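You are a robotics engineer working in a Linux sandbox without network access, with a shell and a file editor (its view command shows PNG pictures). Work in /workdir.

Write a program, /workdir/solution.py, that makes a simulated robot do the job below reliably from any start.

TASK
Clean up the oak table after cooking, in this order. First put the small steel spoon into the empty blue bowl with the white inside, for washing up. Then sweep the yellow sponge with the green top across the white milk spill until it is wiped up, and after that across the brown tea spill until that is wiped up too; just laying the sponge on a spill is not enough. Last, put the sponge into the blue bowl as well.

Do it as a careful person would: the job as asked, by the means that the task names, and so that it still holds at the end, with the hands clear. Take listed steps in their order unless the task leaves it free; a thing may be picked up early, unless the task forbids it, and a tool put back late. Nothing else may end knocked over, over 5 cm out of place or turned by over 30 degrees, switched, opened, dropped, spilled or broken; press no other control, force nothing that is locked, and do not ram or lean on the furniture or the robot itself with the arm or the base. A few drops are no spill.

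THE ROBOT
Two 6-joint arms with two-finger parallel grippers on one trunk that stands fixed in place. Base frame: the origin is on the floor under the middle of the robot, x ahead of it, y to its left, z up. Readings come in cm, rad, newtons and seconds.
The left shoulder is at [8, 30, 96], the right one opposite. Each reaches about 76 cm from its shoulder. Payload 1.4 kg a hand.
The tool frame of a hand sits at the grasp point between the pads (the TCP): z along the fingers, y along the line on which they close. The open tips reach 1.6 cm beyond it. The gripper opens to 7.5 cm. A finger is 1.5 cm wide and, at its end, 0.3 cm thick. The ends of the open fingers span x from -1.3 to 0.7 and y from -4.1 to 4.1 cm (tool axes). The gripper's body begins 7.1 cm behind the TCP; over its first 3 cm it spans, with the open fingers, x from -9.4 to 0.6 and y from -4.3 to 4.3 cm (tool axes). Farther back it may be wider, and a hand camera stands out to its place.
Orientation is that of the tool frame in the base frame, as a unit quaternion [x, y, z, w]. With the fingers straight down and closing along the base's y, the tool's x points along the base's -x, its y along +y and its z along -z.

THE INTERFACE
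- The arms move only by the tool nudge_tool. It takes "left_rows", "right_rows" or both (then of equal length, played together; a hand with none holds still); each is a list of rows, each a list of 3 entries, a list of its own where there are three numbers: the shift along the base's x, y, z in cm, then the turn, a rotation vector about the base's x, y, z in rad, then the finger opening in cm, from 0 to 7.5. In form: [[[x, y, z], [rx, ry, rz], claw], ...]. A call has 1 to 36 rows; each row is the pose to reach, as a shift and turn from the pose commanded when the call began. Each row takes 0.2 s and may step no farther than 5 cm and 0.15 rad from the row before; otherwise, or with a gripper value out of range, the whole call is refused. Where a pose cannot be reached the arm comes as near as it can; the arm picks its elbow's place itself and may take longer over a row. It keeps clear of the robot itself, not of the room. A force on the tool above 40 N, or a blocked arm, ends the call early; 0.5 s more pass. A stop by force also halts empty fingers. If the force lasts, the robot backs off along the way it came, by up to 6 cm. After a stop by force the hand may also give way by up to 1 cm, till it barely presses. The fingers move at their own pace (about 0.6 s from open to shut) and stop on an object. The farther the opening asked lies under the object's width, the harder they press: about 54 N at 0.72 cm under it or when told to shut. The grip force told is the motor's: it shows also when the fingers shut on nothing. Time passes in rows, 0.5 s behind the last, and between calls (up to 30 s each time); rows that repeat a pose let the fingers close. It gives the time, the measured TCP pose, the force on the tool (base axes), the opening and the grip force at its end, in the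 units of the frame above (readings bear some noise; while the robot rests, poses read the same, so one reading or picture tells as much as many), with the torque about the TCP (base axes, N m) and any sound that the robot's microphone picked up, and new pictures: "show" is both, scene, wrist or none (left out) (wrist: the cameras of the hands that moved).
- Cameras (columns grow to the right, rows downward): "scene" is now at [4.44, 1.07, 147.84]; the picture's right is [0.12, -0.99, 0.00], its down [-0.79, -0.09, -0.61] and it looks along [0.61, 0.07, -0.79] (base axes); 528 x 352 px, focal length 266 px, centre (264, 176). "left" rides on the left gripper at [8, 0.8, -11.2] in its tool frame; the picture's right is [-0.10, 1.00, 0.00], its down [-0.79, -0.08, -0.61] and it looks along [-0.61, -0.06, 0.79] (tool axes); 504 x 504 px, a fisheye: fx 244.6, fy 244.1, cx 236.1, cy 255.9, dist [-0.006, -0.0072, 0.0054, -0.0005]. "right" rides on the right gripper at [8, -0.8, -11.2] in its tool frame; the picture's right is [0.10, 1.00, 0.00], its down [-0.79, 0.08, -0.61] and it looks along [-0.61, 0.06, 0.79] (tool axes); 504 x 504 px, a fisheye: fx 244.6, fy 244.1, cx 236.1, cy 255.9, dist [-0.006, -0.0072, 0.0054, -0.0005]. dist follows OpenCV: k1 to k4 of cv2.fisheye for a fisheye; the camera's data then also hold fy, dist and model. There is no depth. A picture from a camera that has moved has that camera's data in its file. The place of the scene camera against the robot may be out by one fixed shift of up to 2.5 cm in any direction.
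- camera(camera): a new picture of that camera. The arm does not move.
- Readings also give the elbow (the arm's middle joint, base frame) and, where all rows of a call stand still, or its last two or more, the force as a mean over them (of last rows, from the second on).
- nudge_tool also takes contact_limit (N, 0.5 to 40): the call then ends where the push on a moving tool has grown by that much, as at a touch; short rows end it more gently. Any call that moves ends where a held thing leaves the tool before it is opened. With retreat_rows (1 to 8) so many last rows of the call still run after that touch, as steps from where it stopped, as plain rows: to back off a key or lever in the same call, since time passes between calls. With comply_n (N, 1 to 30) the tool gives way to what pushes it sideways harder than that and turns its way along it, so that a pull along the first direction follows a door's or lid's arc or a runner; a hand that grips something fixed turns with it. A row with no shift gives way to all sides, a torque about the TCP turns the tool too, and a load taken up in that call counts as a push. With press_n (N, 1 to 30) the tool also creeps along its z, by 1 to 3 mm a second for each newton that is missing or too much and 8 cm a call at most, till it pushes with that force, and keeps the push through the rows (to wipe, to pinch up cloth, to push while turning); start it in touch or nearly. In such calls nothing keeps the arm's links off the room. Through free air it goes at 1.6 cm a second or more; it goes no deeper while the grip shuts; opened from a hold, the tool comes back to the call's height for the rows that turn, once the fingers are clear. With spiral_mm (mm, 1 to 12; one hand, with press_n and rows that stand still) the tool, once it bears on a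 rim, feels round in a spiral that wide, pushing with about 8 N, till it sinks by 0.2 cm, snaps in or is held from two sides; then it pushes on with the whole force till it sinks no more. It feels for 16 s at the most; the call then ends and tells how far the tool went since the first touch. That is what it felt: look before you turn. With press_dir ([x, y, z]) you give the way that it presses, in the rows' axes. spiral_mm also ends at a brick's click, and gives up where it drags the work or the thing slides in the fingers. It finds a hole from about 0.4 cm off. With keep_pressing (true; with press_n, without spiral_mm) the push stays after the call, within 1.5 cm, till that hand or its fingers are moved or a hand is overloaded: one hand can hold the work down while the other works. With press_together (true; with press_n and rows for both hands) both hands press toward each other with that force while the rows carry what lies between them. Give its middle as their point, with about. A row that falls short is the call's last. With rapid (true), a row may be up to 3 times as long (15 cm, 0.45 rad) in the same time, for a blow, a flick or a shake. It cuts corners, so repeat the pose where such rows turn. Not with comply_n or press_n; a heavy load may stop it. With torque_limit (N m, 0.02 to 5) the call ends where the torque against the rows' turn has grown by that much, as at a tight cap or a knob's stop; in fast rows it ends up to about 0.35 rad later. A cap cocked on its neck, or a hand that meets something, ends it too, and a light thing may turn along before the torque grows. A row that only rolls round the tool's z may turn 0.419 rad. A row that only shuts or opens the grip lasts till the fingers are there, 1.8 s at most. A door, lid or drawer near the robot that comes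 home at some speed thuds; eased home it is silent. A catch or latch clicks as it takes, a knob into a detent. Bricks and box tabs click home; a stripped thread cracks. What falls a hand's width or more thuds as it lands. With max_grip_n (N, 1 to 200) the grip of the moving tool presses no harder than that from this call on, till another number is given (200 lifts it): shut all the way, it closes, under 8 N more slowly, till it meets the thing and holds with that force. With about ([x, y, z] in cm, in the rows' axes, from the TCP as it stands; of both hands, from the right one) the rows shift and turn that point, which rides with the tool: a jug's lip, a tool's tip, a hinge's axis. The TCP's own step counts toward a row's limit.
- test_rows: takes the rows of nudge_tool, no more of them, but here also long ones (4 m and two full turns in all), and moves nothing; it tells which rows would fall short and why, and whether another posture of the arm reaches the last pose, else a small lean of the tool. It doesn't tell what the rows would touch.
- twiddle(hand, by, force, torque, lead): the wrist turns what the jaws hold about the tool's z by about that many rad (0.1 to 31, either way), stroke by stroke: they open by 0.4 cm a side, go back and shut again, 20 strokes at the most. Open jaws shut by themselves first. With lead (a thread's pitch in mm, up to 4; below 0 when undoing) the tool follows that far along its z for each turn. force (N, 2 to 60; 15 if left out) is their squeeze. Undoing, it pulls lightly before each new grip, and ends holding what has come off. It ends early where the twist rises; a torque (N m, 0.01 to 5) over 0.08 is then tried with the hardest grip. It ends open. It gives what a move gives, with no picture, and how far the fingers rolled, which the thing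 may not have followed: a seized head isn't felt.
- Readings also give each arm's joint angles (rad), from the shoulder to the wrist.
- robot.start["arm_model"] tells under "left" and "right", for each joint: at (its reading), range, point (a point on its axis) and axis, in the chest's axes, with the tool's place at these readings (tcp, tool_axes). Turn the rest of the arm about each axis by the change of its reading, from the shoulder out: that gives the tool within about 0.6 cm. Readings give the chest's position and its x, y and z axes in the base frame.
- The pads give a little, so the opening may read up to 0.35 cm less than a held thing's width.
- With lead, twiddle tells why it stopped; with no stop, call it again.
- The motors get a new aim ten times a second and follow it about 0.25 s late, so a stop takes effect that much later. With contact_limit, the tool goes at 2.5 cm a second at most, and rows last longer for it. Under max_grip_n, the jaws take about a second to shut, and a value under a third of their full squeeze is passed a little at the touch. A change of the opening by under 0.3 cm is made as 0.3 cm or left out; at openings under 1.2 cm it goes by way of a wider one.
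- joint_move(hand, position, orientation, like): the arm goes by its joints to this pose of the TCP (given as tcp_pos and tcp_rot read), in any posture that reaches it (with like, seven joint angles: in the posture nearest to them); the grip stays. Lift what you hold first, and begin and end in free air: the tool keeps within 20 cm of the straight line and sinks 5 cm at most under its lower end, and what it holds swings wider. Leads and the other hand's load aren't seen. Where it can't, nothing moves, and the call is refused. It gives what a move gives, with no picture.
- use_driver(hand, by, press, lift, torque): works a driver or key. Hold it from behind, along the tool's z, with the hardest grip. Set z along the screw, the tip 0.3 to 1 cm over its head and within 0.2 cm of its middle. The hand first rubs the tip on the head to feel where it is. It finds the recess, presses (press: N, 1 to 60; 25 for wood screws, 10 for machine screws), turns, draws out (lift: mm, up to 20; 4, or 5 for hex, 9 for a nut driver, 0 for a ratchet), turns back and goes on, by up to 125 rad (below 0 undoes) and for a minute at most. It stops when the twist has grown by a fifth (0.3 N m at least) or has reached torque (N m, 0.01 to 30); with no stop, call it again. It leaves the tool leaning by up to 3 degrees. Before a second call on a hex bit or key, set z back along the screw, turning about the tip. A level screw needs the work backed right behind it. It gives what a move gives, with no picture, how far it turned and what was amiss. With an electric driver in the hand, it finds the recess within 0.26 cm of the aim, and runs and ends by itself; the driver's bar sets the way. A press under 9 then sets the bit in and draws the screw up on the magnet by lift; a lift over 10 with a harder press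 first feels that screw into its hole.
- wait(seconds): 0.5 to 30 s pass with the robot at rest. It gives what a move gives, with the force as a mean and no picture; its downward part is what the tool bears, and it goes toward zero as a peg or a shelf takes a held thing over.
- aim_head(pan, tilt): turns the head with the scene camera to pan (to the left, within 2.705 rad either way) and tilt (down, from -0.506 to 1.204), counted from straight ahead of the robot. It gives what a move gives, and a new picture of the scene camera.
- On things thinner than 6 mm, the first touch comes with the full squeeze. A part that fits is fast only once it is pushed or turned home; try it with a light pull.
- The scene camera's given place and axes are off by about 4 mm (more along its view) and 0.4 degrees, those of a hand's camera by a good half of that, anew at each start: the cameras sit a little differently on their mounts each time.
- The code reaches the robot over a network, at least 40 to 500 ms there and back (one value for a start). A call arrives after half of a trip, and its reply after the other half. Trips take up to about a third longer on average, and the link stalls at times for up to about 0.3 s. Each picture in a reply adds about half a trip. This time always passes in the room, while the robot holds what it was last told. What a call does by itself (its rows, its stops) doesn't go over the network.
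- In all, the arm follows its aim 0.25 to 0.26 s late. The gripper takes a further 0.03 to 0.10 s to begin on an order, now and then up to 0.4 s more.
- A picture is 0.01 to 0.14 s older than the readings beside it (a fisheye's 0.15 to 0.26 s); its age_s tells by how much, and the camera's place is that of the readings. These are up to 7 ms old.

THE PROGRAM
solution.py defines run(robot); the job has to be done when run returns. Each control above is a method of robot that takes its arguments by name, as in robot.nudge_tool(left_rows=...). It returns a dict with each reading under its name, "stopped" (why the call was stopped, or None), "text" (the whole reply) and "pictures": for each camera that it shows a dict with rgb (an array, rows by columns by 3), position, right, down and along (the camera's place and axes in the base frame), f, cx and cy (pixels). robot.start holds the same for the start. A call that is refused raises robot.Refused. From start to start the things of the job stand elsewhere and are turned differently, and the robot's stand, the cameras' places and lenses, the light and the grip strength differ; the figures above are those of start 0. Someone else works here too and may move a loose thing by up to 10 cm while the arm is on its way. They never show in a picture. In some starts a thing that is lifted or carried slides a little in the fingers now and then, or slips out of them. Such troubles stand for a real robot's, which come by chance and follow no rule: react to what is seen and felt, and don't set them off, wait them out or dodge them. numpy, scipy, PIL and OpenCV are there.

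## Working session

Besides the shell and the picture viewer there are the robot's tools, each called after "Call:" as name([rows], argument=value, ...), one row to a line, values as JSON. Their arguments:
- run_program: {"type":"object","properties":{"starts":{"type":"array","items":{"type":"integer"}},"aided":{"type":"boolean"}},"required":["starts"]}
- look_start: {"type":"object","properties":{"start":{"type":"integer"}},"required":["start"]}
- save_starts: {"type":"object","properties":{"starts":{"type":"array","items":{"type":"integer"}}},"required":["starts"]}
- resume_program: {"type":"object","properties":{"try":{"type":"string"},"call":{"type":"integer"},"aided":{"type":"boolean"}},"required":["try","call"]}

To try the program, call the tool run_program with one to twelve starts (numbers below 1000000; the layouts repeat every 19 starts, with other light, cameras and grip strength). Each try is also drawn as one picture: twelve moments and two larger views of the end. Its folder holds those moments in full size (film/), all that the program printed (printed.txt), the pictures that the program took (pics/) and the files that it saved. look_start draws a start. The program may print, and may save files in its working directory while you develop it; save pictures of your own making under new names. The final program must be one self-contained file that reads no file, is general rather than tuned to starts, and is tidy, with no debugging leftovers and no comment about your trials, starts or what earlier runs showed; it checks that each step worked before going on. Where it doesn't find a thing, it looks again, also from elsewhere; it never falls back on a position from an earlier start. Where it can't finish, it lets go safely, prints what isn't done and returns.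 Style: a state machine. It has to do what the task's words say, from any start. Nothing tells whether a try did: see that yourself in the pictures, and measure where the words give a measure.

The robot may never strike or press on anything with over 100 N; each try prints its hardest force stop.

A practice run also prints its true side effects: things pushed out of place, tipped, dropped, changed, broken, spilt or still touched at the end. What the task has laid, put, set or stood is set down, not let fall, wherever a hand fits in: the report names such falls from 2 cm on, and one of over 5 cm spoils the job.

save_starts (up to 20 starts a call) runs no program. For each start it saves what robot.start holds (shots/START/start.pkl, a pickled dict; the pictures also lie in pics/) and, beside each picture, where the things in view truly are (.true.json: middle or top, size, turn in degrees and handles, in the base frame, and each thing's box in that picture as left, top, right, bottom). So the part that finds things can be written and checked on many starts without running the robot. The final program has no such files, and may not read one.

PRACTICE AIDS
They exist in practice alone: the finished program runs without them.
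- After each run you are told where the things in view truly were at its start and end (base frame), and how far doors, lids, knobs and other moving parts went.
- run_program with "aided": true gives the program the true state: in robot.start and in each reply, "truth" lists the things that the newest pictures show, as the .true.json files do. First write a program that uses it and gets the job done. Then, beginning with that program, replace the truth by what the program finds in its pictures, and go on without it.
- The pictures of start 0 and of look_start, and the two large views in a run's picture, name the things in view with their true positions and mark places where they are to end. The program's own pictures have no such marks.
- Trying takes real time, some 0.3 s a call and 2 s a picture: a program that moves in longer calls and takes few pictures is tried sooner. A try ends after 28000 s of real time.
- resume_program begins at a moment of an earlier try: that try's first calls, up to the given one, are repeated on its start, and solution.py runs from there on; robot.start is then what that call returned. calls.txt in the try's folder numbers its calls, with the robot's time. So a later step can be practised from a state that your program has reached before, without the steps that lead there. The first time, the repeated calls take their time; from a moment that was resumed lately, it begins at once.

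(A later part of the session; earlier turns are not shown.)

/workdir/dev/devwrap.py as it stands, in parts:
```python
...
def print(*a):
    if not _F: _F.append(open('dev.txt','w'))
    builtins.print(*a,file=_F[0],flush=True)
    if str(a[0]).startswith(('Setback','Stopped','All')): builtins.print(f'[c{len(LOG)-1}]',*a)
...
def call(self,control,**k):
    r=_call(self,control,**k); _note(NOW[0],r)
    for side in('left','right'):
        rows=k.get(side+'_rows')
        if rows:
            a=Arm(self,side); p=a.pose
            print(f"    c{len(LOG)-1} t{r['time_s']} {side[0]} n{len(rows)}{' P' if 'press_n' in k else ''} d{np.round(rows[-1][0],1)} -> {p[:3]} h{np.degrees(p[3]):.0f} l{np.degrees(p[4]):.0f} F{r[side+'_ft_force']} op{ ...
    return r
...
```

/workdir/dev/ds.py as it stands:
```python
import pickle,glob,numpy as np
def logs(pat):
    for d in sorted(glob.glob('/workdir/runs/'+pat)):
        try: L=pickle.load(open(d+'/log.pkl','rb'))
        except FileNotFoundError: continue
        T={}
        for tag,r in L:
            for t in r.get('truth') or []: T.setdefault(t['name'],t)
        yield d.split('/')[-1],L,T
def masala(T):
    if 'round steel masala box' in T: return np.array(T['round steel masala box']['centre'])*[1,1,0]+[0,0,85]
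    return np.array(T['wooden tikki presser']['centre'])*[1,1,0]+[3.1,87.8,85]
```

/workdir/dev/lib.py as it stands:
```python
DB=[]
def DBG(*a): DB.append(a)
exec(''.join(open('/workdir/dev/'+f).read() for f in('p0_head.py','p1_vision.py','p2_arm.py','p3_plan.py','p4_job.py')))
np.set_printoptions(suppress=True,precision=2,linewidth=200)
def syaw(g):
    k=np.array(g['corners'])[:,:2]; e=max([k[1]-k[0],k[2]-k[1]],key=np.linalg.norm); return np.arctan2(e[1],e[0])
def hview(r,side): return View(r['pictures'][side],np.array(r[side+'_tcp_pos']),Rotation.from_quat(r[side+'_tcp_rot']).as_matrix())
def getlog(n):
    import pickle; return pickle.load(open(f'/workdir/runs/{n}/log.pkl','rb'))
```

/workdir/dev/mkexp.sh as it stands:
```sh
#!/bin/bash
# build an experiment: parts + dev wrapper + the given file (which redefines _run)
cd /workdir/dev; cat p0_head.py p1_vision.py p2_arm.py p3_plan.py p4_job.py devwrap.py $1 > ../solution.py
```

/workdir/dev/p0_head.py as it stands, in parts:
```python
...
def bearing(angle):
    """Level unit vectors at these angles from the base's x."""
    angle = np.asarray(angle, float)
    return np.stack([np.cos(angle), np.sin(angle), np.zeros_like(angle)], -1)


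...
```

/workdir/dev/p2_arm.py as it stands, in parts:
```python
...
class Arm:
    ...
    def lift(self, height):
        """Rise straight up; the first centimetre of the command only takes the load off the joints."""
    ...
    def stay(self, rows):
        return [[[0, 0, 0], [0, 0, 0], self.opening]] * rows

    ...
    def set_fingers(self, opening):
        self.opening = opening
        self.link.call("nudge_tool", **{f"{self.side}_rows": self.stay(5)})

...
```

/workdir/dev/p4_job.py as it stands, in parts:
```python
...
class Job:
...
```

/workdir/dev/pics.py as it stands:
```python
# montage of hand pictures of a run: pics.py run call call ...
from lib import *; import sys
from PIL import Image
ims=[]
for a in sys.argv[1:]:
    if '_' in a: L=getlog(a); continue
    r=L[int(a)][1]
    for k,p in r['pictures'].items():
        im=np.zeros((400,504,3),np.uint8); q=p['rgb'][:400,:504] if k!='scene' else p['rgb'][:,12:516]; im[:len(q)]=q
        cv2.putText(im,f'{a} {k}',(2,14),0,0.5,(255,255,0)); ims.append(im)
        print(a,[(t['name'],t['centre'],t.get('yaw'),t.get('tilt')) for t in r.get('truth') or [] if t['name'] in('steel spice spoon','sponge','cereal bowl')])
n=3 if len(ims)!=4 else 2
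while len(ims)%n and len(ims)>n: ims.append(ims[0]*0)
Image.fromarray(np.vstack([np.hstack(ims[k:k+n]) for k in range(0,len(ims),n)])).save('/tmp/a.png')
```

View /tmp/a.png

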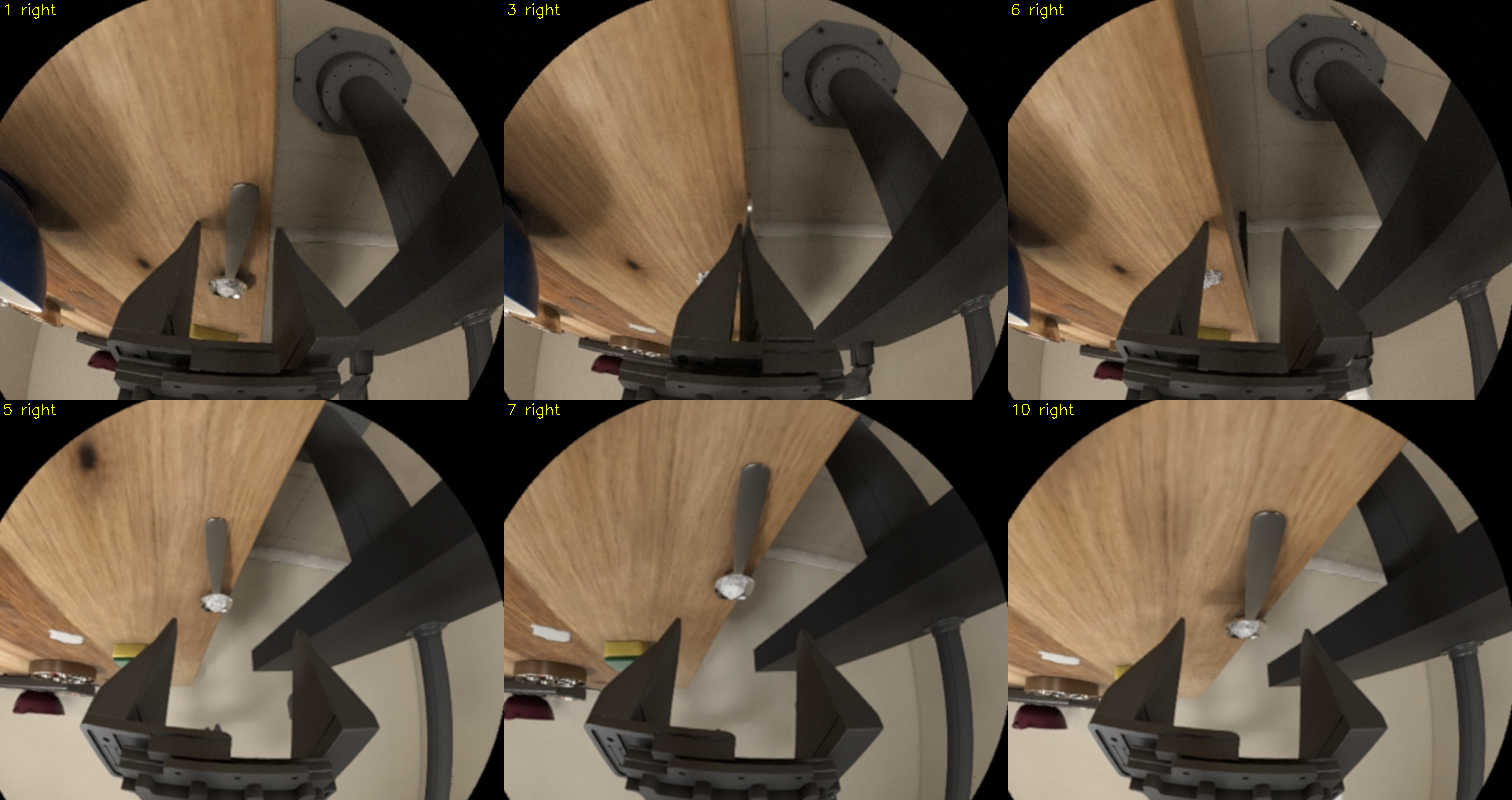

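```bash
cd /workdir/dev; python3 - <<'E'
from lib import *
L=getlog('010_start43')
print([(j,t,list(r['pictures'])) for j,(t,r) in enumerate(L) if r.get('pictures')])
E
sed -n 14,44p ../runs/010_start43/dev.txt | cut -c1-170; python3 pics.py 010_start43 15 19 23 134 138 148
```

```text
[(0, 'start', ['scene', 'right', 'left']), (3, 'survey', ['scene']), (5, 'pick', ['right']), (9, 'pick', ['right']), (17, 'over_bowl', ['right']), (20, 'stow', ['right']), (23, 'stow', ['right']), (27, 'survey', ['scene']), (29, 'pick', ['left']), (33, 'pick', ['left']), (72, 'survey', ['scene']), (74, 'pick', ['right']), (77, 'pick', ['right']), (119, 'survey', ['scene']), (121, 'pick', ['right']), (124, 'pick', ['right']), (134, 'over_bowl', ['right']), (138, 'stow', ['right']), (148, 'survey', ['scene']), (149, 'survey', ['scene']), (150, 'survey', ['scene']), (151, 'survey', ['scene']), (152, 'survey', ['scene']), (154, 'survey', ['left'])]
STATE pick call 3 spoon
    c4 t12.5 r n14 d[14.6 29.5 -9.6] -> [ 42.64 -15.39  93.7 ] h-33 l36 F[-2.9, -0.8, 0.1] op7.51 g0.1  
  # spoon score 0.88
  look c5 spoon [ 43.42 -17.8 ] 142 moved 1.2 tilt [-3.9 -4. ] rise -1.2 misfit 0.7 err [-0.88 -0.6 ] z85.6
    c6 t14.3 r n3 d[-1.  -1.  -1.5] -> [ 41.79 -16.19  92.2 ] h-38 l35 F[-2.0, -2.2, -0.1] op7.51 g0.2  
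    c7 t15.4 r n2 d[-0.2 -0.2 -1.4] -> [ 41.43 -16.31  90.85] h-38 l35 F[0.4, 1.0, 3.2] op7.51 g0.0  
    c8 t16.5 r n2 d[ 0.2 -0.1 -1.5] -> [ 41.77 -16.45  89.37] h-38 l35 F[0.0, 1.9, 2.1] op7.51 g0.1  
  # spoon score 0.91
  look c9 spoon [ 43.12 -17.34] 142 moved 0.5 tilt [-2.1 -2.9] rise -0.5 misfit 0.8 err [-1.18 -0.14] z85.6
    c10 t18.7 r n2 d[-0.5  0.5 -1.6] -> [ 41.34 -16.3   87.84] h-38 l35 F[0.5, 0.4, 1.9] op4.51 g0.1  
    c11 t21.2 r n8 P d[0 0 0] -> [ 41.26 -16.19  86.41] h-38 l35 F[-0.4, 0.3, 5.1] op4.51 g0.1  
    c12 t23.2 r n5 d[0 0 0] -> [ 41.33 -16.35  86.33] h-38 l36 F[-0.3, -0.2, 4.2] op1.26 g57.2  
    c13 t24.4 r n3 d[0.  0.  3.2] -> [ 40.87 -16.5   87.96] h-38 l35 F[-0.6, -1.1, -2.7] op1.22 g56.7  
    c14 t25.6 r n2 d[0.  0.  1.1] -> [ 40.75 -16.48  89.08] h-38 l35 F[1.8, 1.5, -3.9] op1.22 g56.8  
STATE over_bowl call 14 spoon
    c15 t28.6 r n12 d[ 11.7 -18.2   9.9] -> [ 52.76 -34.4  100.15] h-10 l21 F[-6.9, 2.8, -2.3] op1.22 g56.9  
    c16 t29.7 r n2 d[-0.3 -0.3 -1.2] -> [ 52.47 -34.5   98.15] h-10 l19 F[5.2, -0.7, 2.1] op1.22 g57.1  
  # bowl score 0.68
  look c17 bowl [ 58.08 -35.86] -1 moved 2.2 tilt [ 0.5 -4.1] rise 0.4 misfit 0.3 err [ 0.08 -0.06] z88.4
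STATE stow call 17 spoon
    c18 t31.3 r n3 d[ 2.  -0.7 -1. ] -> [ 54.12 -35.17  97.55] h-10 l21 F[-7.0, 0.9, -2.9] op1.22 g57.9  
    c19 t32.4 r n2 d[ 0.4 -0.1 -1.7] -> [ 54.74 -35.29  96.2 ] h-10 l21 F[-2.9, 0.8, -0.5] op1.22 g56.9  
  # bowl check 0.0 0.0
    c21 t33.7 r n2 d[-0.2  0.1 -1.9] -> [ 54.84 -35.29  94.19] h-10 l21 F[-2.7, 0.5, 0.3] op1.22 g57.7  
    c22 t34.7 r n2 d[-0.3  0.1 -1.8] -> [ 54.75 -35.2   93.1 ] h-10 l21 F[-7.9, 0.7, 0.3] op1.22 g57.0  
  # bowl check 0.0 0.0
    c24 t36.9 r n5 d[0 0 0] -> [ 54.71 -35.28  93.09] h-10 l21 F[-1.4, 0.5, 0.9] op2.81 g0.1  
    c25 t38.9 r n7 d[0. 0. 6.] -> [ 54.4  -35.25  98.42] h-10 l20 F[-0.7, 0.1, 0.3] op2.81 g0.1  
STATE survey call 25 spoon
    c26 t41.7 r n11 d[-26.4  -9.8   4.6] -> [ 28.08 -45.19 102.38] h-29 l16 F[0.1, 1.0, -2.3] op2.81 g0.1  
  # bowl score 1.0
23 [('steel spice spoon', [58.5, -36.0, 92.2], 174.0, 8), ('cereal bowl', [58.3, -35.8, 88.7], -55.0, 5), ('sponge', [40.1, 5.9, 86.6], None, None)]
134 [('steel spice spoon', [58.0, -35.9, 92.0], 174.0, 4), ('cereal bowl', [58.0, -35.8, 88.4], -55.0, 0), ('sponge', [58.1, -35.2, 98.7], None, None)]
138 [('steel spice spoon', [58.0, -35.9, 92.0], 174.0, 4), ('cereal bowl', [58.0, -35.8, 88.4], -55.0, 0), ('sponge', [58.9, -36.0, 94.0], None, None)]
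148 [('steel spice spoon', [28.6, -43.8, 106.1], 154.0, 59), ('cereal bowl', [30.0, -46.3, 104.2], -84.0, 8), ('sponge', [29.9, -46.9, 105.9], None, None)]
```

View /tmp/a.png

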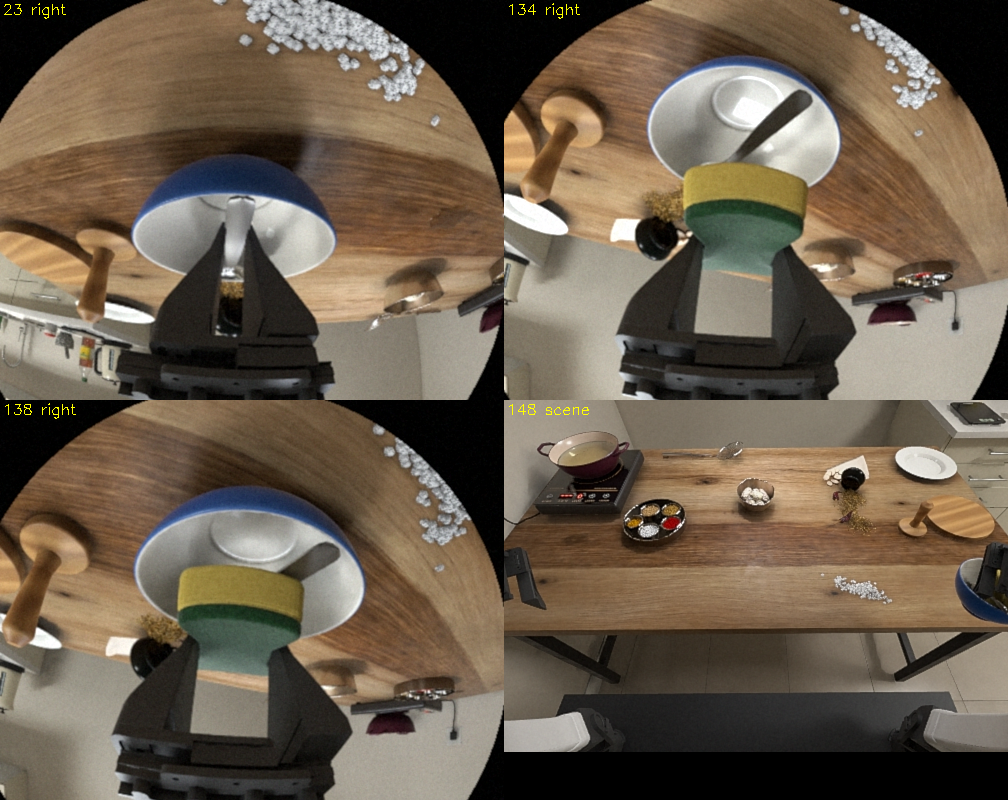

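```bash
cd /workdir/dev; python3 pics.py 010_start43 17 20 23 27 134 138 >/dev/null; cp /tmp/a.png /tmp/b.png
python3 - <<'E'
from lib import *; from ds import *
for nm,L,T in logs('0[01]*'):
    if nm<'008': continue
    T=dict(T); last=None; o=''
    for j,(tag,r) in enumerate(L):
        if 'left_tcp_pos' in r: last=r
        for t in r.get('truth') or []: T[t['name']]=t
        if tag=='stow' and r.get('pictures') and 'steel spice spoon' in T and T['steel spice spoon']['centre'][2]>89:
            side=list(r['pictures'])[0]; s=T['steel spice spoon']; b=T['cereal bowl']
            if last[side+'_opening']>2: continue
            R=Rotation.from_quat(last[side+'_tcp_rot']).as_matrix(); tcp=np.array(last[side+'_tcp_pos'])
            ax=bearing(np.radians(s['yaw']))
            o=f"{nm} z{tcp[2]-85:.1f} l{np.degrees(np.arccos(-R[2,2])):.0f} spoon out {(np.array(s['centre'])-b['centre'])@ax:.1f} z{s['centre'][2]-85:.1f} tilt {s['tilt']} tcp-from-mid {(tcp-s['centre'])@ax:.1f} tcp out {(tcp-b['centre'])@ax:.1f} bowltilt {b['tilt']}"
    print(o)
E
```

```text
008_start1 z13.6 l34 spoon out 2.1 z12.0 tilt 16 tcp-from-mid 1.9 tcp out 4.0 bowltilt 0
009_start0 z13.1 l34 spoon out 2.2 z12.4 tilt 14 tcp-from-mid 2.2 tcp out 4.4 bowltilt 0
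009_start17 z13.4 l34 spoon out 0.6 z11.4 tilt 15 tcp-from-mid 2.0 tcp out 2.6 bowltilt 0
009_start7 z14.6 l35 spoon out 1.9 z13.3 tilt 16 tcp-from-mid 1.7 tcp out 3.6 bowltilt 0
010_start40 z8.4 l15 spoon out 0.4 z6.3 tilt 21 tcp-from-mid 3.5 tcp out 3.9 bowltilt 0
010_start41 z7.8 l40 spoon out 2.2 z5.8 tilt 16 tcp-from-mid 1.7 tcp out 3.9 bowltilt 0
010_start42 z7.9 l10 spoon out 1.3 z5.9 tilt 15 tcp-from-mid 2.4 tcp out 3.7 bowltilt 0
010_start43 z8.1 l21 spoon out -0.2 z7.2 tilt 8 tcp-from-mid 3.8 tcp out 3.6 bowltilt 5
010_start44 z7.5 l20 spoon out 0.5 z5.9 tilt 25 tcp-from-mid 3.0 tcp out 3.5 bowltilt 0
010_start47 z7.8 l10 spoon out 1.5 z5.1 tilt 23 tcp-from-mid 2.4 tcp out 3.9 bowltilt 0
010_start48 z7.6 l10 spoon out 0.6 z5.9 tilt 14 tcp-from-mid 3.0 tcp out 3.6 bowltilt 0
010_start49 z8.0 l11 spoon out 0.9 z6.1 tilt 13 tcp-from-mid 3.1 tcp out 3.9 bowltilt 0
010_start50 z8.2 l10 spoon out 0.5 z6.3 tilt 15 tcp-from-mid 3.1 tcp out 3.5 bowltilt 0

010_start52 z8.3 l10 spoon out 0.8 z6.4 tilt 15 tcp-from-mid 3.0 tcp out 3.7 bowltilt 0
```

View /tmp/b.png

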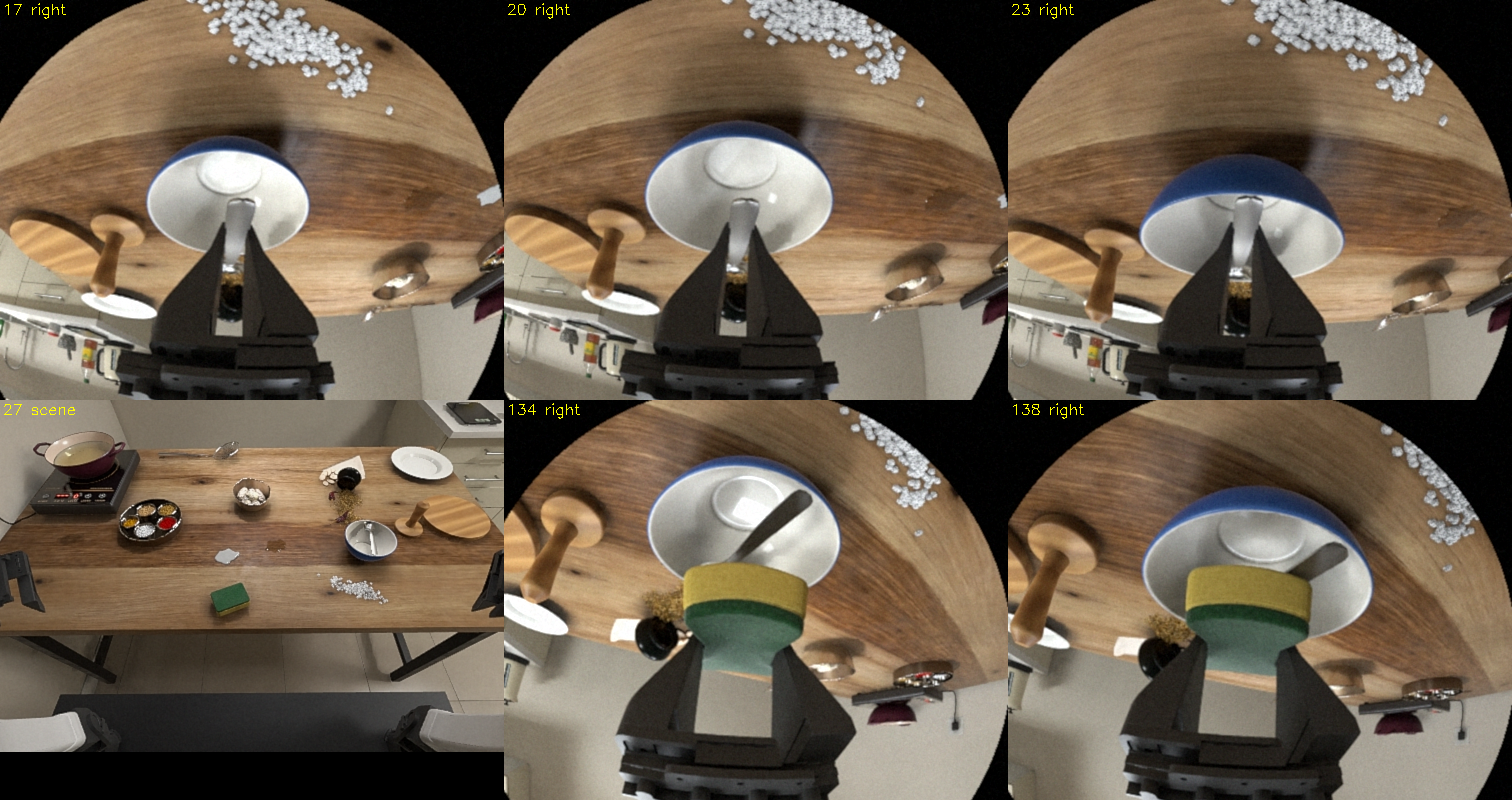

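```bash
cd /workdir/dev; cat > ends.py <<'E'
# last scene picture of each try, cropped to the table
from ds import *; import cv2,sys
ims=[]
for pat in sys.argv[1:]:
  for n,L,T in logs(pat):
    S=[r['pictures']['scene'] for t,r in L if t=='survey' and 'scene' in (r.get('pictures') or {})]
    if not S: continue
    im=cv2.resize(S[-1]['rgb'][75:255,120:440],None,fx=1.5,fy=1.5,interpolation=cv2.INTER_CUBIC); cv2.putText(im,n,(2,12),0,0.45,(255,255,0)); ims.append(im)
while len(ims)%3: ims.append(ims[0]*0)
cv2.imwrite('/tmp/a.png',np.vstack([np.hstack(ims[k:k+3]) for k in range(0,len(ims),3)])[...,::-1])
E
python3 ends.py '010_start4[0-24-9]' '010_start5[02]' '009_start[07]' 008_start1
grep -B7 -A12 'Setback' ../runs/010_start47/dev.txt | cut -c1-200; grep -B5 -A9 'Setback: the left' ../runs/010_start52/dev.txt | cut -c1-200
```

```text
    c77 t133.2 l n5 d[0 0 0] -> [42.03 25.7  88.01] h-41 l35 F[2.0, -0.4, 0.0] op4.22 g6.8 stopped in row 3 (left hand): the held thing left the tool; the commanded pose is now the measured one 
    c78 t134.4 l n3 d[0.  0.  3.2] -> [41.8  25.69 90.63] h-41 l34 F[-0.8, 0.3, -2.6] op4.22 g6.9  
STATE wipe call 78 tea
    c79 t137.4 l n12 d[ 18.  -16.9  -0.9] -> [60.03  8.86 90.75] h-30 l37 F[-7.8, 3.4, -0.9] op4.22 g6.4  
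    c80 t138.4 l n2 d[-0.2 -0.1 -1.4] -> [59.94  8.83 89.7 ] h-30 l35 F[2.3, 0.6, 2.5] op4.22 g6.6  
    c81 t139.5 l n2 d[-0.1 -0.  -1.7] -> [59.91  8.77 88.11] h-30 l35 F[8.6, -1.9, 3.0] op4.22 g7.2  
    c82 t140.3 l n8 P d[0 0 0] -> [59.91  8.82 88.13] h-30 l35 F[-0.9, 0.8, 0.7] op4.22 g6.8 stopped in row 1 (left hand): the held thing left the tool; the commanded pose is now the measured one 
Setback: the left hand was stopped: stopped in row 1 (left hand): the held thing left the tool; the commanded pose is now the measured one.
STATE recover call 82 tea
    c83 t141.5 l n3 d[0.  0.  2.3] -> [59.91  8.83 90.13] h-30 l35 F[-7.2, 3.1, -2.1] op4.22 g7.2  
STATE set_down call 83 tea
    c84 t143.9 l n7 d[-13.9  -1.1  -0.4] -> [46.07  7.91 89.43] h-40 l34 F[4.3, -2.8, -0.4] op4.22 g6.3  
    c85 t144.8 l n2 d[-0.1 -0.2 -1.4] -> [46.09  7.73 88.63] h-40 l36 F[3.5, -1.2, 0.8] op4.22 g6.4  
    c86 t147.0 l n8 P d[0 0 0] -> [46.21  7.61 87.97] h-40 l37 F[-1.0, -0.4, 3.8] op4.22 g7.2  
    c87 t149.2 l n5 d[0 0 0] -> [46.18  7.63 88.02] h-40 l37 F[-0.5, 1.0, 0.5] op7.51 g0.1  
    c88 t151.2 l n7 d[0. 0. 6.] -> [45.82  7.73 92.09] h-40 l35 F[-0.7, 0.5, -3.1] op7.51 g0.2  
STATE survey call 88 tea
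    c89 t155.2 l n17 d[-17.8  37.3  10.9] -> [ 28.18  44.86 103.42] h28 l17 F[0.7, -1.0, -1.3] op7.51 g0.1  
  # bowl score 1.0
  # dark area 8.88
--
    c106 t177.6 l n2 d[-0.2  0.4 -1.2] -> [59.68  8.81 90.08] h-30 l36 F[-0.9, -0.2, 1.7] op4.22 g6.7  
    c107 t178.6 l n2 d[-0. -0. -1.] -> [59.61  8.86 88.85] h-30 l34 F[-2.6, 1.1, 0.7] op4.22 g6.6  
    c108 t179.4 l n1 d[ 0.1 -0.1 -0.8] -> [59.94  8.69 88.11] h-30 l36 F[3.9, -1.6, 2.9] op4.22 g7.5  
    c109 t181.6 l n8 P d[0 0 0] -> [60.04  8.69 87.78] h-30 l36 F[3.6, -2.1, 4.2] op4.22 g7.3  
    c110 t188.2 l n30 P d[0.6 1.1 0. ] -> [60.94  7.04 87.37] h-32 l41 F[-6.3, -2.0, 5.1] op4.22 g7.4  
    c111 t189.3 l n3 d[0.  0.  3.2] -> [60.47  9.1  88.03] h-30 l37 F[-9.3, 3.3, 0.6] op4.22 g7.4  
    c112 t190.7 l n3 d[0. 0. 2.] -> [60.07  9.38 88.9 ] h-30 l36 F[1.5, -1.1, 0.5] op4.22 g6.4 stopped in row 3 (left hand): the held thing left the tool; the commanded pose is now the measured one 
Setback: the left hand was stopped: stopped in row 3 (left hand): the held thing left the tool; the commanded pose is now the measured one.
STATE recover call 112 tea
    c113 t191.7 l n2 d[0.  0.  1.5] -> [59.96  9.44 90.01] h-30 l35 F[-3.1, 1.0, -1.8] op4.22 g6.5  
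STATE set_down call 113 tea
    c114 t194.1 l n7 d[-14.1  -1.7  -0.3] -> [46.03  8.06 89.53] h-39 l35 F[3.9, -2.4, -0.5] op4.22 g7.0  
    c115 t195.1 l n2 d[-0.2 -0.3 -1.5] -> [45.88  7.58 88.64] h-40 l36 F[4.2, -1.8, 2.0] op4.22 g7.1  
    c116 t197.3 l n8 P d[0 0 0] -> [46.07  7.46 87.95] h-40 l37 F[0.0, 1.3, 2.9] op4.22 g7.0  
    c117 t199.1 l n5 d[0 0 0] -> [46.02  7.46 87.8 ] h-40 l37 F[0.7, 0.6, 2.8] op7.51 g0.1  
    c118 t201.1 l n7 d[0. 0. 6.] -> [45.74  7.55 92.05] h-40 l35 F[-0.6, 0.4, -2.0] op7.51 g0.1  
STATE survey call 118 tea
    c119 t205.0 l n17 d[-17.7  37.4  11. ] -> [ 28.05  44.88 103.34] h28 l18 F[0.5, -1.0, -2.5] op7.51 g0.1  
  # bowl score 1.0
  # dark area 8.31
    c51 t91.9 l n8 d[16.9  2.4 -0.9] -> [55.47 19.81 90.47] h-30 l26 F[-9.1, 1.0, -1.1] op4.21 g6.7  
    c52 t93.1 l n2 d[-0.2  0.1 -1.2] -> [55.31 19.83 89.54] h-30 l26 F[5.7, -0.7, 2.3] op4.21 g6.8  
    c53 t94.3 l n2 d[-0.   0.1 -1.5] -> [55.33 19.86 88.18] h-30 l25 F[0.8, 0.4, 1.6] op4.21 g7.0  
    c54 t96.7 l n8 P d[0 0 0] -> [55.49 19.84 87.43] h-30 l26 F[1.7, -1.1, 3.8] op4.22 g7.1  
    c55 t102.2 l n30 P d[0.6 1.1 0. ] -> [52.1  10.4  87.29] h-33 l31 F[4.8, -1.4, 2.3] op4.22 g8.2 stopped in row 24 (left hand): the held thing left the tool; the commanded pose is now the measured 
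Setback: the left hand was stopped: stopped in row 24 (left hand): the held thing left the tool; the commanded pose is now the measured one.
STATE recover call 55 milk
    c56 t104.1 l n3 d[0.  0.  3.1] -> [51.41 10.74 88.89] h-32 l29 F[-0.1, 0.1, -0.5] op4.21 g7.2 stopped in row 3 (left hand): the held thing left the tool; the commanded pose is now the measured one
Setback: the left hand was stopped: stopped in row 3 (left hand): the held thing left the tool; the commanded pose is now the measured one.
STATE recover call 56 milk
    c57 t105.2 l n2 d[0.  0.  1.5] -> [51.22 10.82 89.61] h-32 l28 F[-1.2, -0.1, -2.7] op4.21 g7.2  
STATE set_down call 57 milk
    c58 t107.9 l n6 d[-6.2 -8.2  0.1] -> [45.22  2.54 89.98] h-41 l25 F[0.2, 0.0, -1.7] op4.21 g6.8  
    c59 t109.1 l n2 d[-0.2  0.1 -2. ] -> [44.99  2.73 88.5 ] h-40 l25 F[3.1, -2.7, 1.4] op4.21 g7.2  
    c60 t111.5 l n8 P d[0 0 0] -> [45.02  2.69 87.59] h-40 l26 F[1.8, -0.4, 3.0] op4.22 g8.2  
    c61 t113.5 l n5 d[0 0 0] -> [44.98  2.69 87.53] h-40 l26 F[-1.7, 1.7, 0.8] op7.5 g0.1  
    c62 t115.6 l n7 d[0. 0. 6.] -> [44.83  2.84 91.95] h-40 l24 F[1.2, -0.6, -2.3] op7.5 g0.0  
STATE survey call 62 milk
```

View /tmp/a.png

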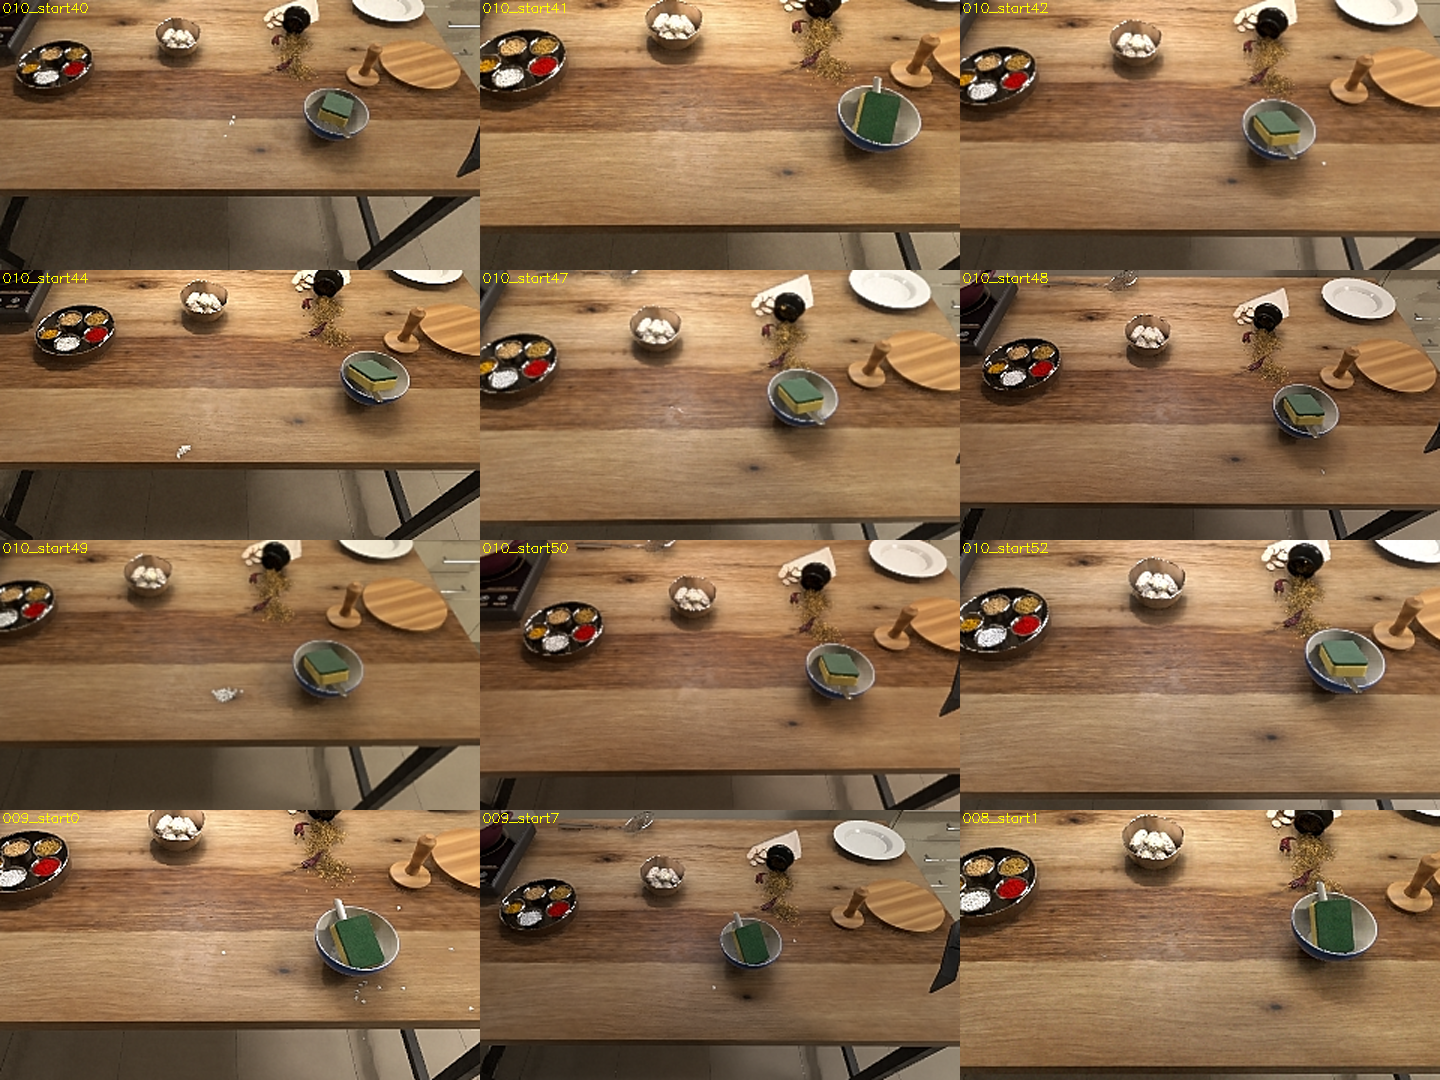

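```bash
cd /workdir/dev; grep -c 'left the tool' ../runs/*/dev.txt | grep -v ':0'; for d in ../runs/0{08,09,10}_*; do echo $d $(grep -E ' n5 d\[0 0 0\].* op4\.[123]' $d/dev.txt | sed 's/.*op/op/' | cut -c1-22); done
python3 - <<'E'
from lib import *; from ds import *; import re
# progress of descents in free air
R=[]
for d in sorted(glob.glob('/workdir/runs/0[01]*/dev.txt')):
    st=None; z=None; lag=0; mx=0
    for l in open(d):
        if l.startswith('STATE'):
            if st=='stow': print(d[14:26],round(mx,1),end='; ')
            st=l.split()[1]; lag=0; mx=0
        m=re.match(r'\s+c\d+ t\S+ \w n(\d+)( P)? d\[(.*?)\] -> \[(.*?)\]',l)
        if m:
            dz=float(m.group(3).split()[2]); z2=float(m.group(4).split()[2])
            if st=='stow' and dz<0 and z: lag+=(z2-z)-dz; mx=max(mx,lag)
            z=z2
E
cat > x1.py <<'E'
def sp(r): 
    for t in r.get('truth') or []:
        if 'spoon' in t['name']: print('   spoon',t['centre'],t['yaw'],t['tilt'])
def _run(robot):
    j=Job(robot); a=j.arms[1]; a.opening=4.5
    def look(): sp(j.link.call('camera',camera='right'))
    look(); a.set_fingers(0.0); look(); a.lift(2.5); look()
E
./mkexp.sh x1.py; grep -n ' P d' ../runs/010_start{49,44,43}/dev.txt | grep 'op4.[45]' | cut -c1-150
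```

```text
../runs/010_start42/dev.txt:1
../runs/010_start47/dev.txt:8
../runs/010_start52/dev.txt:6
../runs/008_start1 op4.34 g6.5 op4.34 g6.4 op4.34 g7.8
../runs/009_start0 op4.32 g6.2 op4.33 g7.0 op4.32 g6.4
../runs/009_start17
../runs/009_start7 op4.32 g6.5 op4.32 g6.5 op4.35 g6.8
../runs/010_start40 op4.31 g6.2 op4.31 g6.1 op4.3 g6.1
../runs/010_start41 op4.31 g7.2 op4.28 g5.9 op4.31 g7.5
../runs/010_start42 opped in row 2 (left h op4.3 g7.0 op4.3 g6.6
../runs/010_start43 op4.29 g5.4 op4.29 g6.5 op4.29 g5.5
../runs/010_start44 op4.32 g6.2 op4.28 g6.9 op4.32 g6.7
../runs/010_start47 opped in row 2 (left h opped in row 3 (left h opped in row 5 (left h opped in row 2 (left h op4.32 g6.6
../runs/010_start48 op4.34 g6.7 op4.34 g6.8 op4.3 g6.3
../runs/010_start49 op4.32 g7.2 op4.3 g6.5 op4.32 g7.0
../runs/010_start50 op4.32 g6.3 op4.31 g6.4 op4.33 g7.3
../runs/010_start51
../runs/010_start52 opped in row 2 (left h opped in row 2 (left h op4.29 g7.4
../runs/010_start53
008_start1/d 1.4; 008_start1/d 1.5; 009_start0/d 1.4; 009_start0/d 0.7; 009_start17/ 1.0; 009_start7/d 0.5; 009_start7/d 1.5; 010_start40/ 0.7; 010_start40/ 1.1; 010_start41/ 1.6; 010_start41/ 1.5; 010_start42/ 0; 010_start42/ 0.1; 010_start43/ 1.3; 010_start43/ 5.5; 010_start44/ 0.1; 010_start44/ 1.7; 010_start47/ 0.4; 010_start47/ 0.4; 010_start48/ 0.1; 010_start48/ 1.6; 010_start49/ 0.3; 010_start49/ 0.7; 010_start50/ 0.1; 010_start50/ 1.2; 010_start52/ 0; 010_start52/ 1.3; ../runs/010_start49/dev.txt:24:    c11 t25.1 r n8 P d[0 0 0] -> [38.85  3.7  86.81] h0 l25 F[1.4, 1.0, 5.0] op4.51 g0.2  
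../runs/010_start44/dev.txt:47:    c21 t49.1 r n8 P d[0 0 0] -> [40.59 -2.22 86.46] h-264 l35 F[1.6, -0.8, 5.1] op4.49 g0.1  
../runs/010_start43/dev.txt:24:    c11 t21.2 r n8 P d[0 0 0] -> [ 41.26 -16.19  86.41] h-38 l35 F[-0.4, 0.3, 5.1] op4.51 g0.1  
```

Call:
resume_program(try="010_start49", call=11, aided=true)

```text
start 49: the program ran to its end; ended at 31 s after 6 calls; force stops 0; side effects: spice spoon is still touched; sponge was laid on the spill, not wiped over it; picture: runs/012_start49/film.png
truly, at the start (base frame, cm): steel spice spoon middle [42.1, 4.5, 85.5], turned 180.0 degrees; cereal bowl middle [51.4, -23.5, 88.4], turned -18.0 degrees; sponge middle [51.4, 16.9, 86.6]; red chilli powder cup middle [74.0, 48.3, 86.8], turned -90.0 degrees; salt cup middle [70.6, 55.2, 86.8], turned -90.0 degrees; wooden tikki presser middle [73.0, -33.5, 90.8], turned -90.0 degrees; round steel masala box middle [76.1, 54.3, 86.7], turned -90.0 degrees
truly, at the end (base frame, cm): steel spice spoon middle [42.0, 3.3, 87.6], turned 179.0 degrees; cereal bowl middle [51.4, -23.5, 88.4], turned -18.0 degrees; sponge middle [51.4, 16.9, 86.6]; long dried red chilli middle [78.9, -11.5, 85.5], turned -90.0 degrees
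```

Call:
resume_program(try="010_start43", call=11, aided=true)

```text
start 43: the program ran to its end; ended at 26 s after 6 calls; force stops 0; side effects: spice spoon is still touched; sponge was laid on the spill, not wiped over it; picture: runs/013_start43/film.png
truly, at the start (base frame, cm): steel spice spoon middle [44.3, -17.2, 85.6], turned 145.0 degrees; cereal bowl middle [58.0, -35.8, 88.4], turned -55.0 degrees; sponge middle [40.1, 5.9, 86.6]; salt cup middle [65.6, 35.2, 86.8], turned -90.0 degrees; red chilli powder cup middle [69.0, 28.3, 86.8], turned -90.0 degrees; round steel masala box middle [71.1, 34.3, 86.7], turned -90.0 degrees; turmeric cup middle [69.8, 41.1, 86.8], turned -90.0 degrees; long dried red chilli middle [73.9, -31.5, 85.5], turned -90.0 degrees; coriander powder cup middle [75.7, 29.6, 86.8], turned -90.0 degrees; dry mango powder cup middle [75.6, 37.0, 86.8], turned -90.0 degrees; wooden tikki presser middle [68.0, -53.5, 90.8], turned -90.0 degrees
truly, at the end (base frame, cm): steel spice spoon middle [43.7, -18.2, 88.4], turned 144.0 degrees; cereal bowl middle [58.0, -35.8, 88.4], turned -55.0 degrees; sponge middle [40.1, 5.9, 86.6]; long dried red chilli middle [73.9, -31.5, 85.5], turned -90.0 degrees; boiled plump grey arbi middle [79.7, -1.6, 86.7]; salt cup middle [65.6, 35.2, 86.8], turned -90.0 degrees; boiled round knobbed arbi middle [82.5, -0.8, 88.4]
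```

```bash
cd /workdir/dev; cat ../runs/01[23]_*/dev.txt | cut -c1-150; python3 pics.py 012_start49 1 3 6 013_start43 1 3 6 > /dev/null
```

```text
   spoon [42.1, 4.5, 85.5] 180.0 1
    c2 t27.7 r n5 d[0 0 0] -> [38.87  3.18 86.73] h0 l26 F[-2.1, -2.6, 3.3] op1.22 g57.2  
   spoon [42.4, 3.2, 85.6] 179.0 4
    c4 t29.6 r n3 d[0.  0.  3.2] -> [38.67  3.29 88.18] h1 l24 F[-1.3, -2.7, -1.9] op1.22 g56.8  
    c5 t30.8 r n2 d[0.  0.  1.2] -> [38.59  3.24 88.95] h1 l24 F[-0.5, -1.1, -2.0] op1.22 g57.2  
   spoon [42.0, 3.3, 87.6] 179.0 4
   spoon [44.3, -17.2, 85.6] 145.0 0
    c2 t23.2 r n5 d[0 0 0] -> [ 41.33 -16.36  86.36] h-38 l36 F[-0.9, -0.1, 4.5] op1.22 g57.0  
   spoon [44.3, -18.1, 85.7] 144.0 1
    c4 t24.6 r n3 d[0.  0.  3.2] -> [ 40.88 -16.46  87.96] h-38 l35 F[-1.1, -1.6, -2.7] op1.22 g57.4  
    c5 t25.6 r n2 d[0.  0.  1.1] -> [ 40.83 -16.44  89.15] h-38 l35 F[3.0, 1.5, -1.7] op1.22 g57.1  
   spoon [43.7, -18.2, 88.4] 144.0 2
```

View /tmp/a.png

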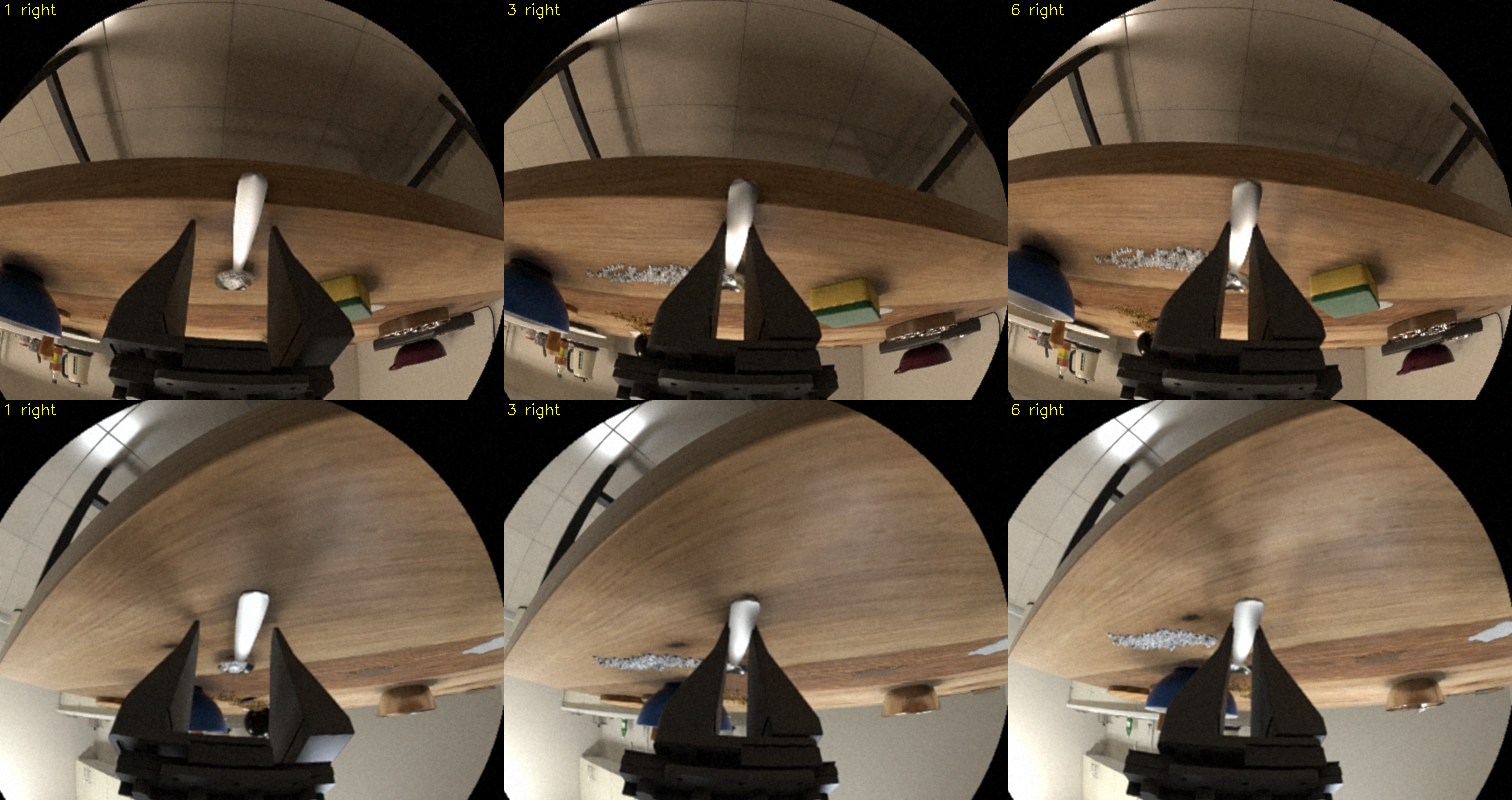

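```bash
cd /workdir/dev; cat > x1.py <<'E'
def sp(r): 
    for t in r.get('truth') or []:
        if 'spoon' in t['name']: print('   spoon',t['centre'],t['yaw'],t['tilt'])
def _run(robot):
    j=Job(robot); a=j.arms[1]; a.opening=0.0
    def look(): sp(j.link.call('camera',camera='right'))
    j.link.call('nudge_tool',right_rows=a.stay(12),max_grip_n=3); look()
    j.link.call('nudge_tool',right_rows=a.stay(5),max_grip_n=30); look(); a.lift(2.5); look()
    j.link.call('nudge_tool',left_rows=a.stay(7))
E
./mkexp.sh x1.py
```

```text
(no output)
```

Call:
resume_program(try="010_start49", call=11, aided=true)

```text
start 49: the program ran to its end; ended at 39 s after 8 calls; force stops 0; side effects: spice spoon is still touched; sponge was laid on the spill, not wiped over it; picture: runs/014_start49/film.png
truly, at the start (base frame, cm): steel spice spoon middle [42.1, 4.5, 85.5], turned 180.0 degrees; cereal bowl middle [51.4, -23.5, 88.4], turned -18.0 degrees; sponge middle [51.4, 16.9, 86.6]; red chilli powder cup middle [74.0, 48.3, 86.8], turned -90.0 degrees; salt cup middle [70.6, 55.2, 86.8], turned -90.0 degrees; wooden tikki presser middle [73.0, -33.5, 90.8], turned -90.0 degrees; round steel masala box middle [76.1, 54.3, 86.7], turned -90.0 degrees
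truly, at the end (base frame, cm): steel spice spoon middle [41.9, 3.4, 87.9], turned 179.0 degrees; cereal bowl middle [51.4, -23.5, 88.4], turned -18.0 degrees; sponge middle [51.4, 16.9, 86.6]; long dried red chilli middle [78.9, -11.5, 85.5], turned -90.0 degrees
```

Call:
resume_program(try="010_start43", call=11, aided=true)

```text
start 43: the program ran to its end; ended at 32 s after 7 calls; force stops 0; side effects: spice spoon is still touched; sponge was laid on the spill, not wiped over it; picture: runs/015_start43/film.png
truly, at the start (base frame, cm): steel spice spoon middle [44.3, -17.2, 85.6], turned 145.0 degrees; cereal bowl middle [58.0, -35.8, 88.4], turned -55.0 degrees; sponge middle [40.1, 5.9, 86.6]; salt cup middle [65.6, 35.2, 86.8], turned -90.0 degrees; red chilli powder cup middle [69.0, 28.3, 86.8], turned -90.0 degrees; round steel masala box middle [71.1, 34.3, 86.7], turned -90.0 degrees; turmeric cup middle [69.8, 41.1, 86.8], turned -90.0 degrees; long dried red chilli middle [73.9, -31.5, 85.5], turned -90.0 degrees; coriander powder cup middle [75.7, 29.6, 86.8], turned -90.0 degrees; dry mango powder cup middle [75.6, 37.0, 86.8], turned -90.0 degrees; wooden tikki presser middle [68.0, -53.5, 90.8], turned -90.0 degrees
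truly, at the end (base frame, cm): steel spice spoon middle [43.5, -17.9, 87.3], turned 147.0 degrees; cereal bowl middle [58.0, -35.8, 88.4], turned -55.0 degrees; sponge middle [40.1, 5.9, 86.6]; long dried red chilli middle [73.9, -31.5, 85.5], turned -90.0 degrees; boiled plump grey arbi middle [79.7, -1.6, 86.7]; salt cup middle [65.6, 35.2, 86.8], turned -90.0 degrees; boiled round knobbed arbi middle [82.5, -0.8, 88.4]
```

```bash
cd /workdir/dev; cat ../runs/01[45]_*/dev.txt | cut -c1-150; python3 pics.py 014_start49 2 4 015_start43 2 4 > /dev/null
```

```text
    c1 t30.4 r n12 d[0 0 0] -> [38.99  3.64 86.73] h1 l26 F[-0.6, -0.8, 4.0] op1.3 g5.5  
   spoon [42.4, 3.7, 85.5] 179.0 2
    c3 t32.7 r n5 d[0 0 0] -> [38.98  3.66 86.74] h1 l26 F[1.2, 1.3, 3.8] op1.24 g28.2  
   spoon [42.4, 3.7, 85.5] 179.0 2
    c5 t34.6 r n3 d[0.  0.  3.2] -> [38.53  3.22 87.96] h1 l24 F[1.0, -0.4, -1.6] op1.24 g27.8  
    c6 t35.9 r n2 d[0.  0.  1.5] -> [38.57  3.3  89.25] h1 l24 F[-0.5, -1.1, -2.7] op1.24 g27.6  
   spoon [41.9, 3.4, 87.8] 179.0 1
    c8 t39.0 l n7 d[0 0 0] -> [ 28.    45.22 102.63] h29 l17 F[0.5, 0.7, -0.9] op0.0 g43.2  
    c1 t26.4 r n12 d[0 0 0] -> [ 41.3  -16.33  86.34] h-37 l36 F[-0.2, 0.3, 3.0] op1.29 g4.5  
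   spoon [44.1, -17.7, 85.6] 147.0 10
    c3 t28.2 r n5 d[0 0 0] -> [ 41.29 -16.34  86.34] h-38 l36 F[-2.8, -2.6, 3.5] op1.26 g28.4  
   spoon [44.0, -17.7, 85.6] 147.0 10
    c5 t29.6 r n3 d[0.  0.  3.2] -> [ 40.76 -16.5   88.12] h-38 l35 F[0.3, -0.6, -2.5] op1.26 g28.0  
   spoon [43.5, -17.9, 87.3] 147.0 8
    c7 t32.4 l n7 d[0 0 0] -> [ 28.02  44.89 102.68] h28 l17 F[0.9, -0.1, -0.9] op0.0 g43.9  
```

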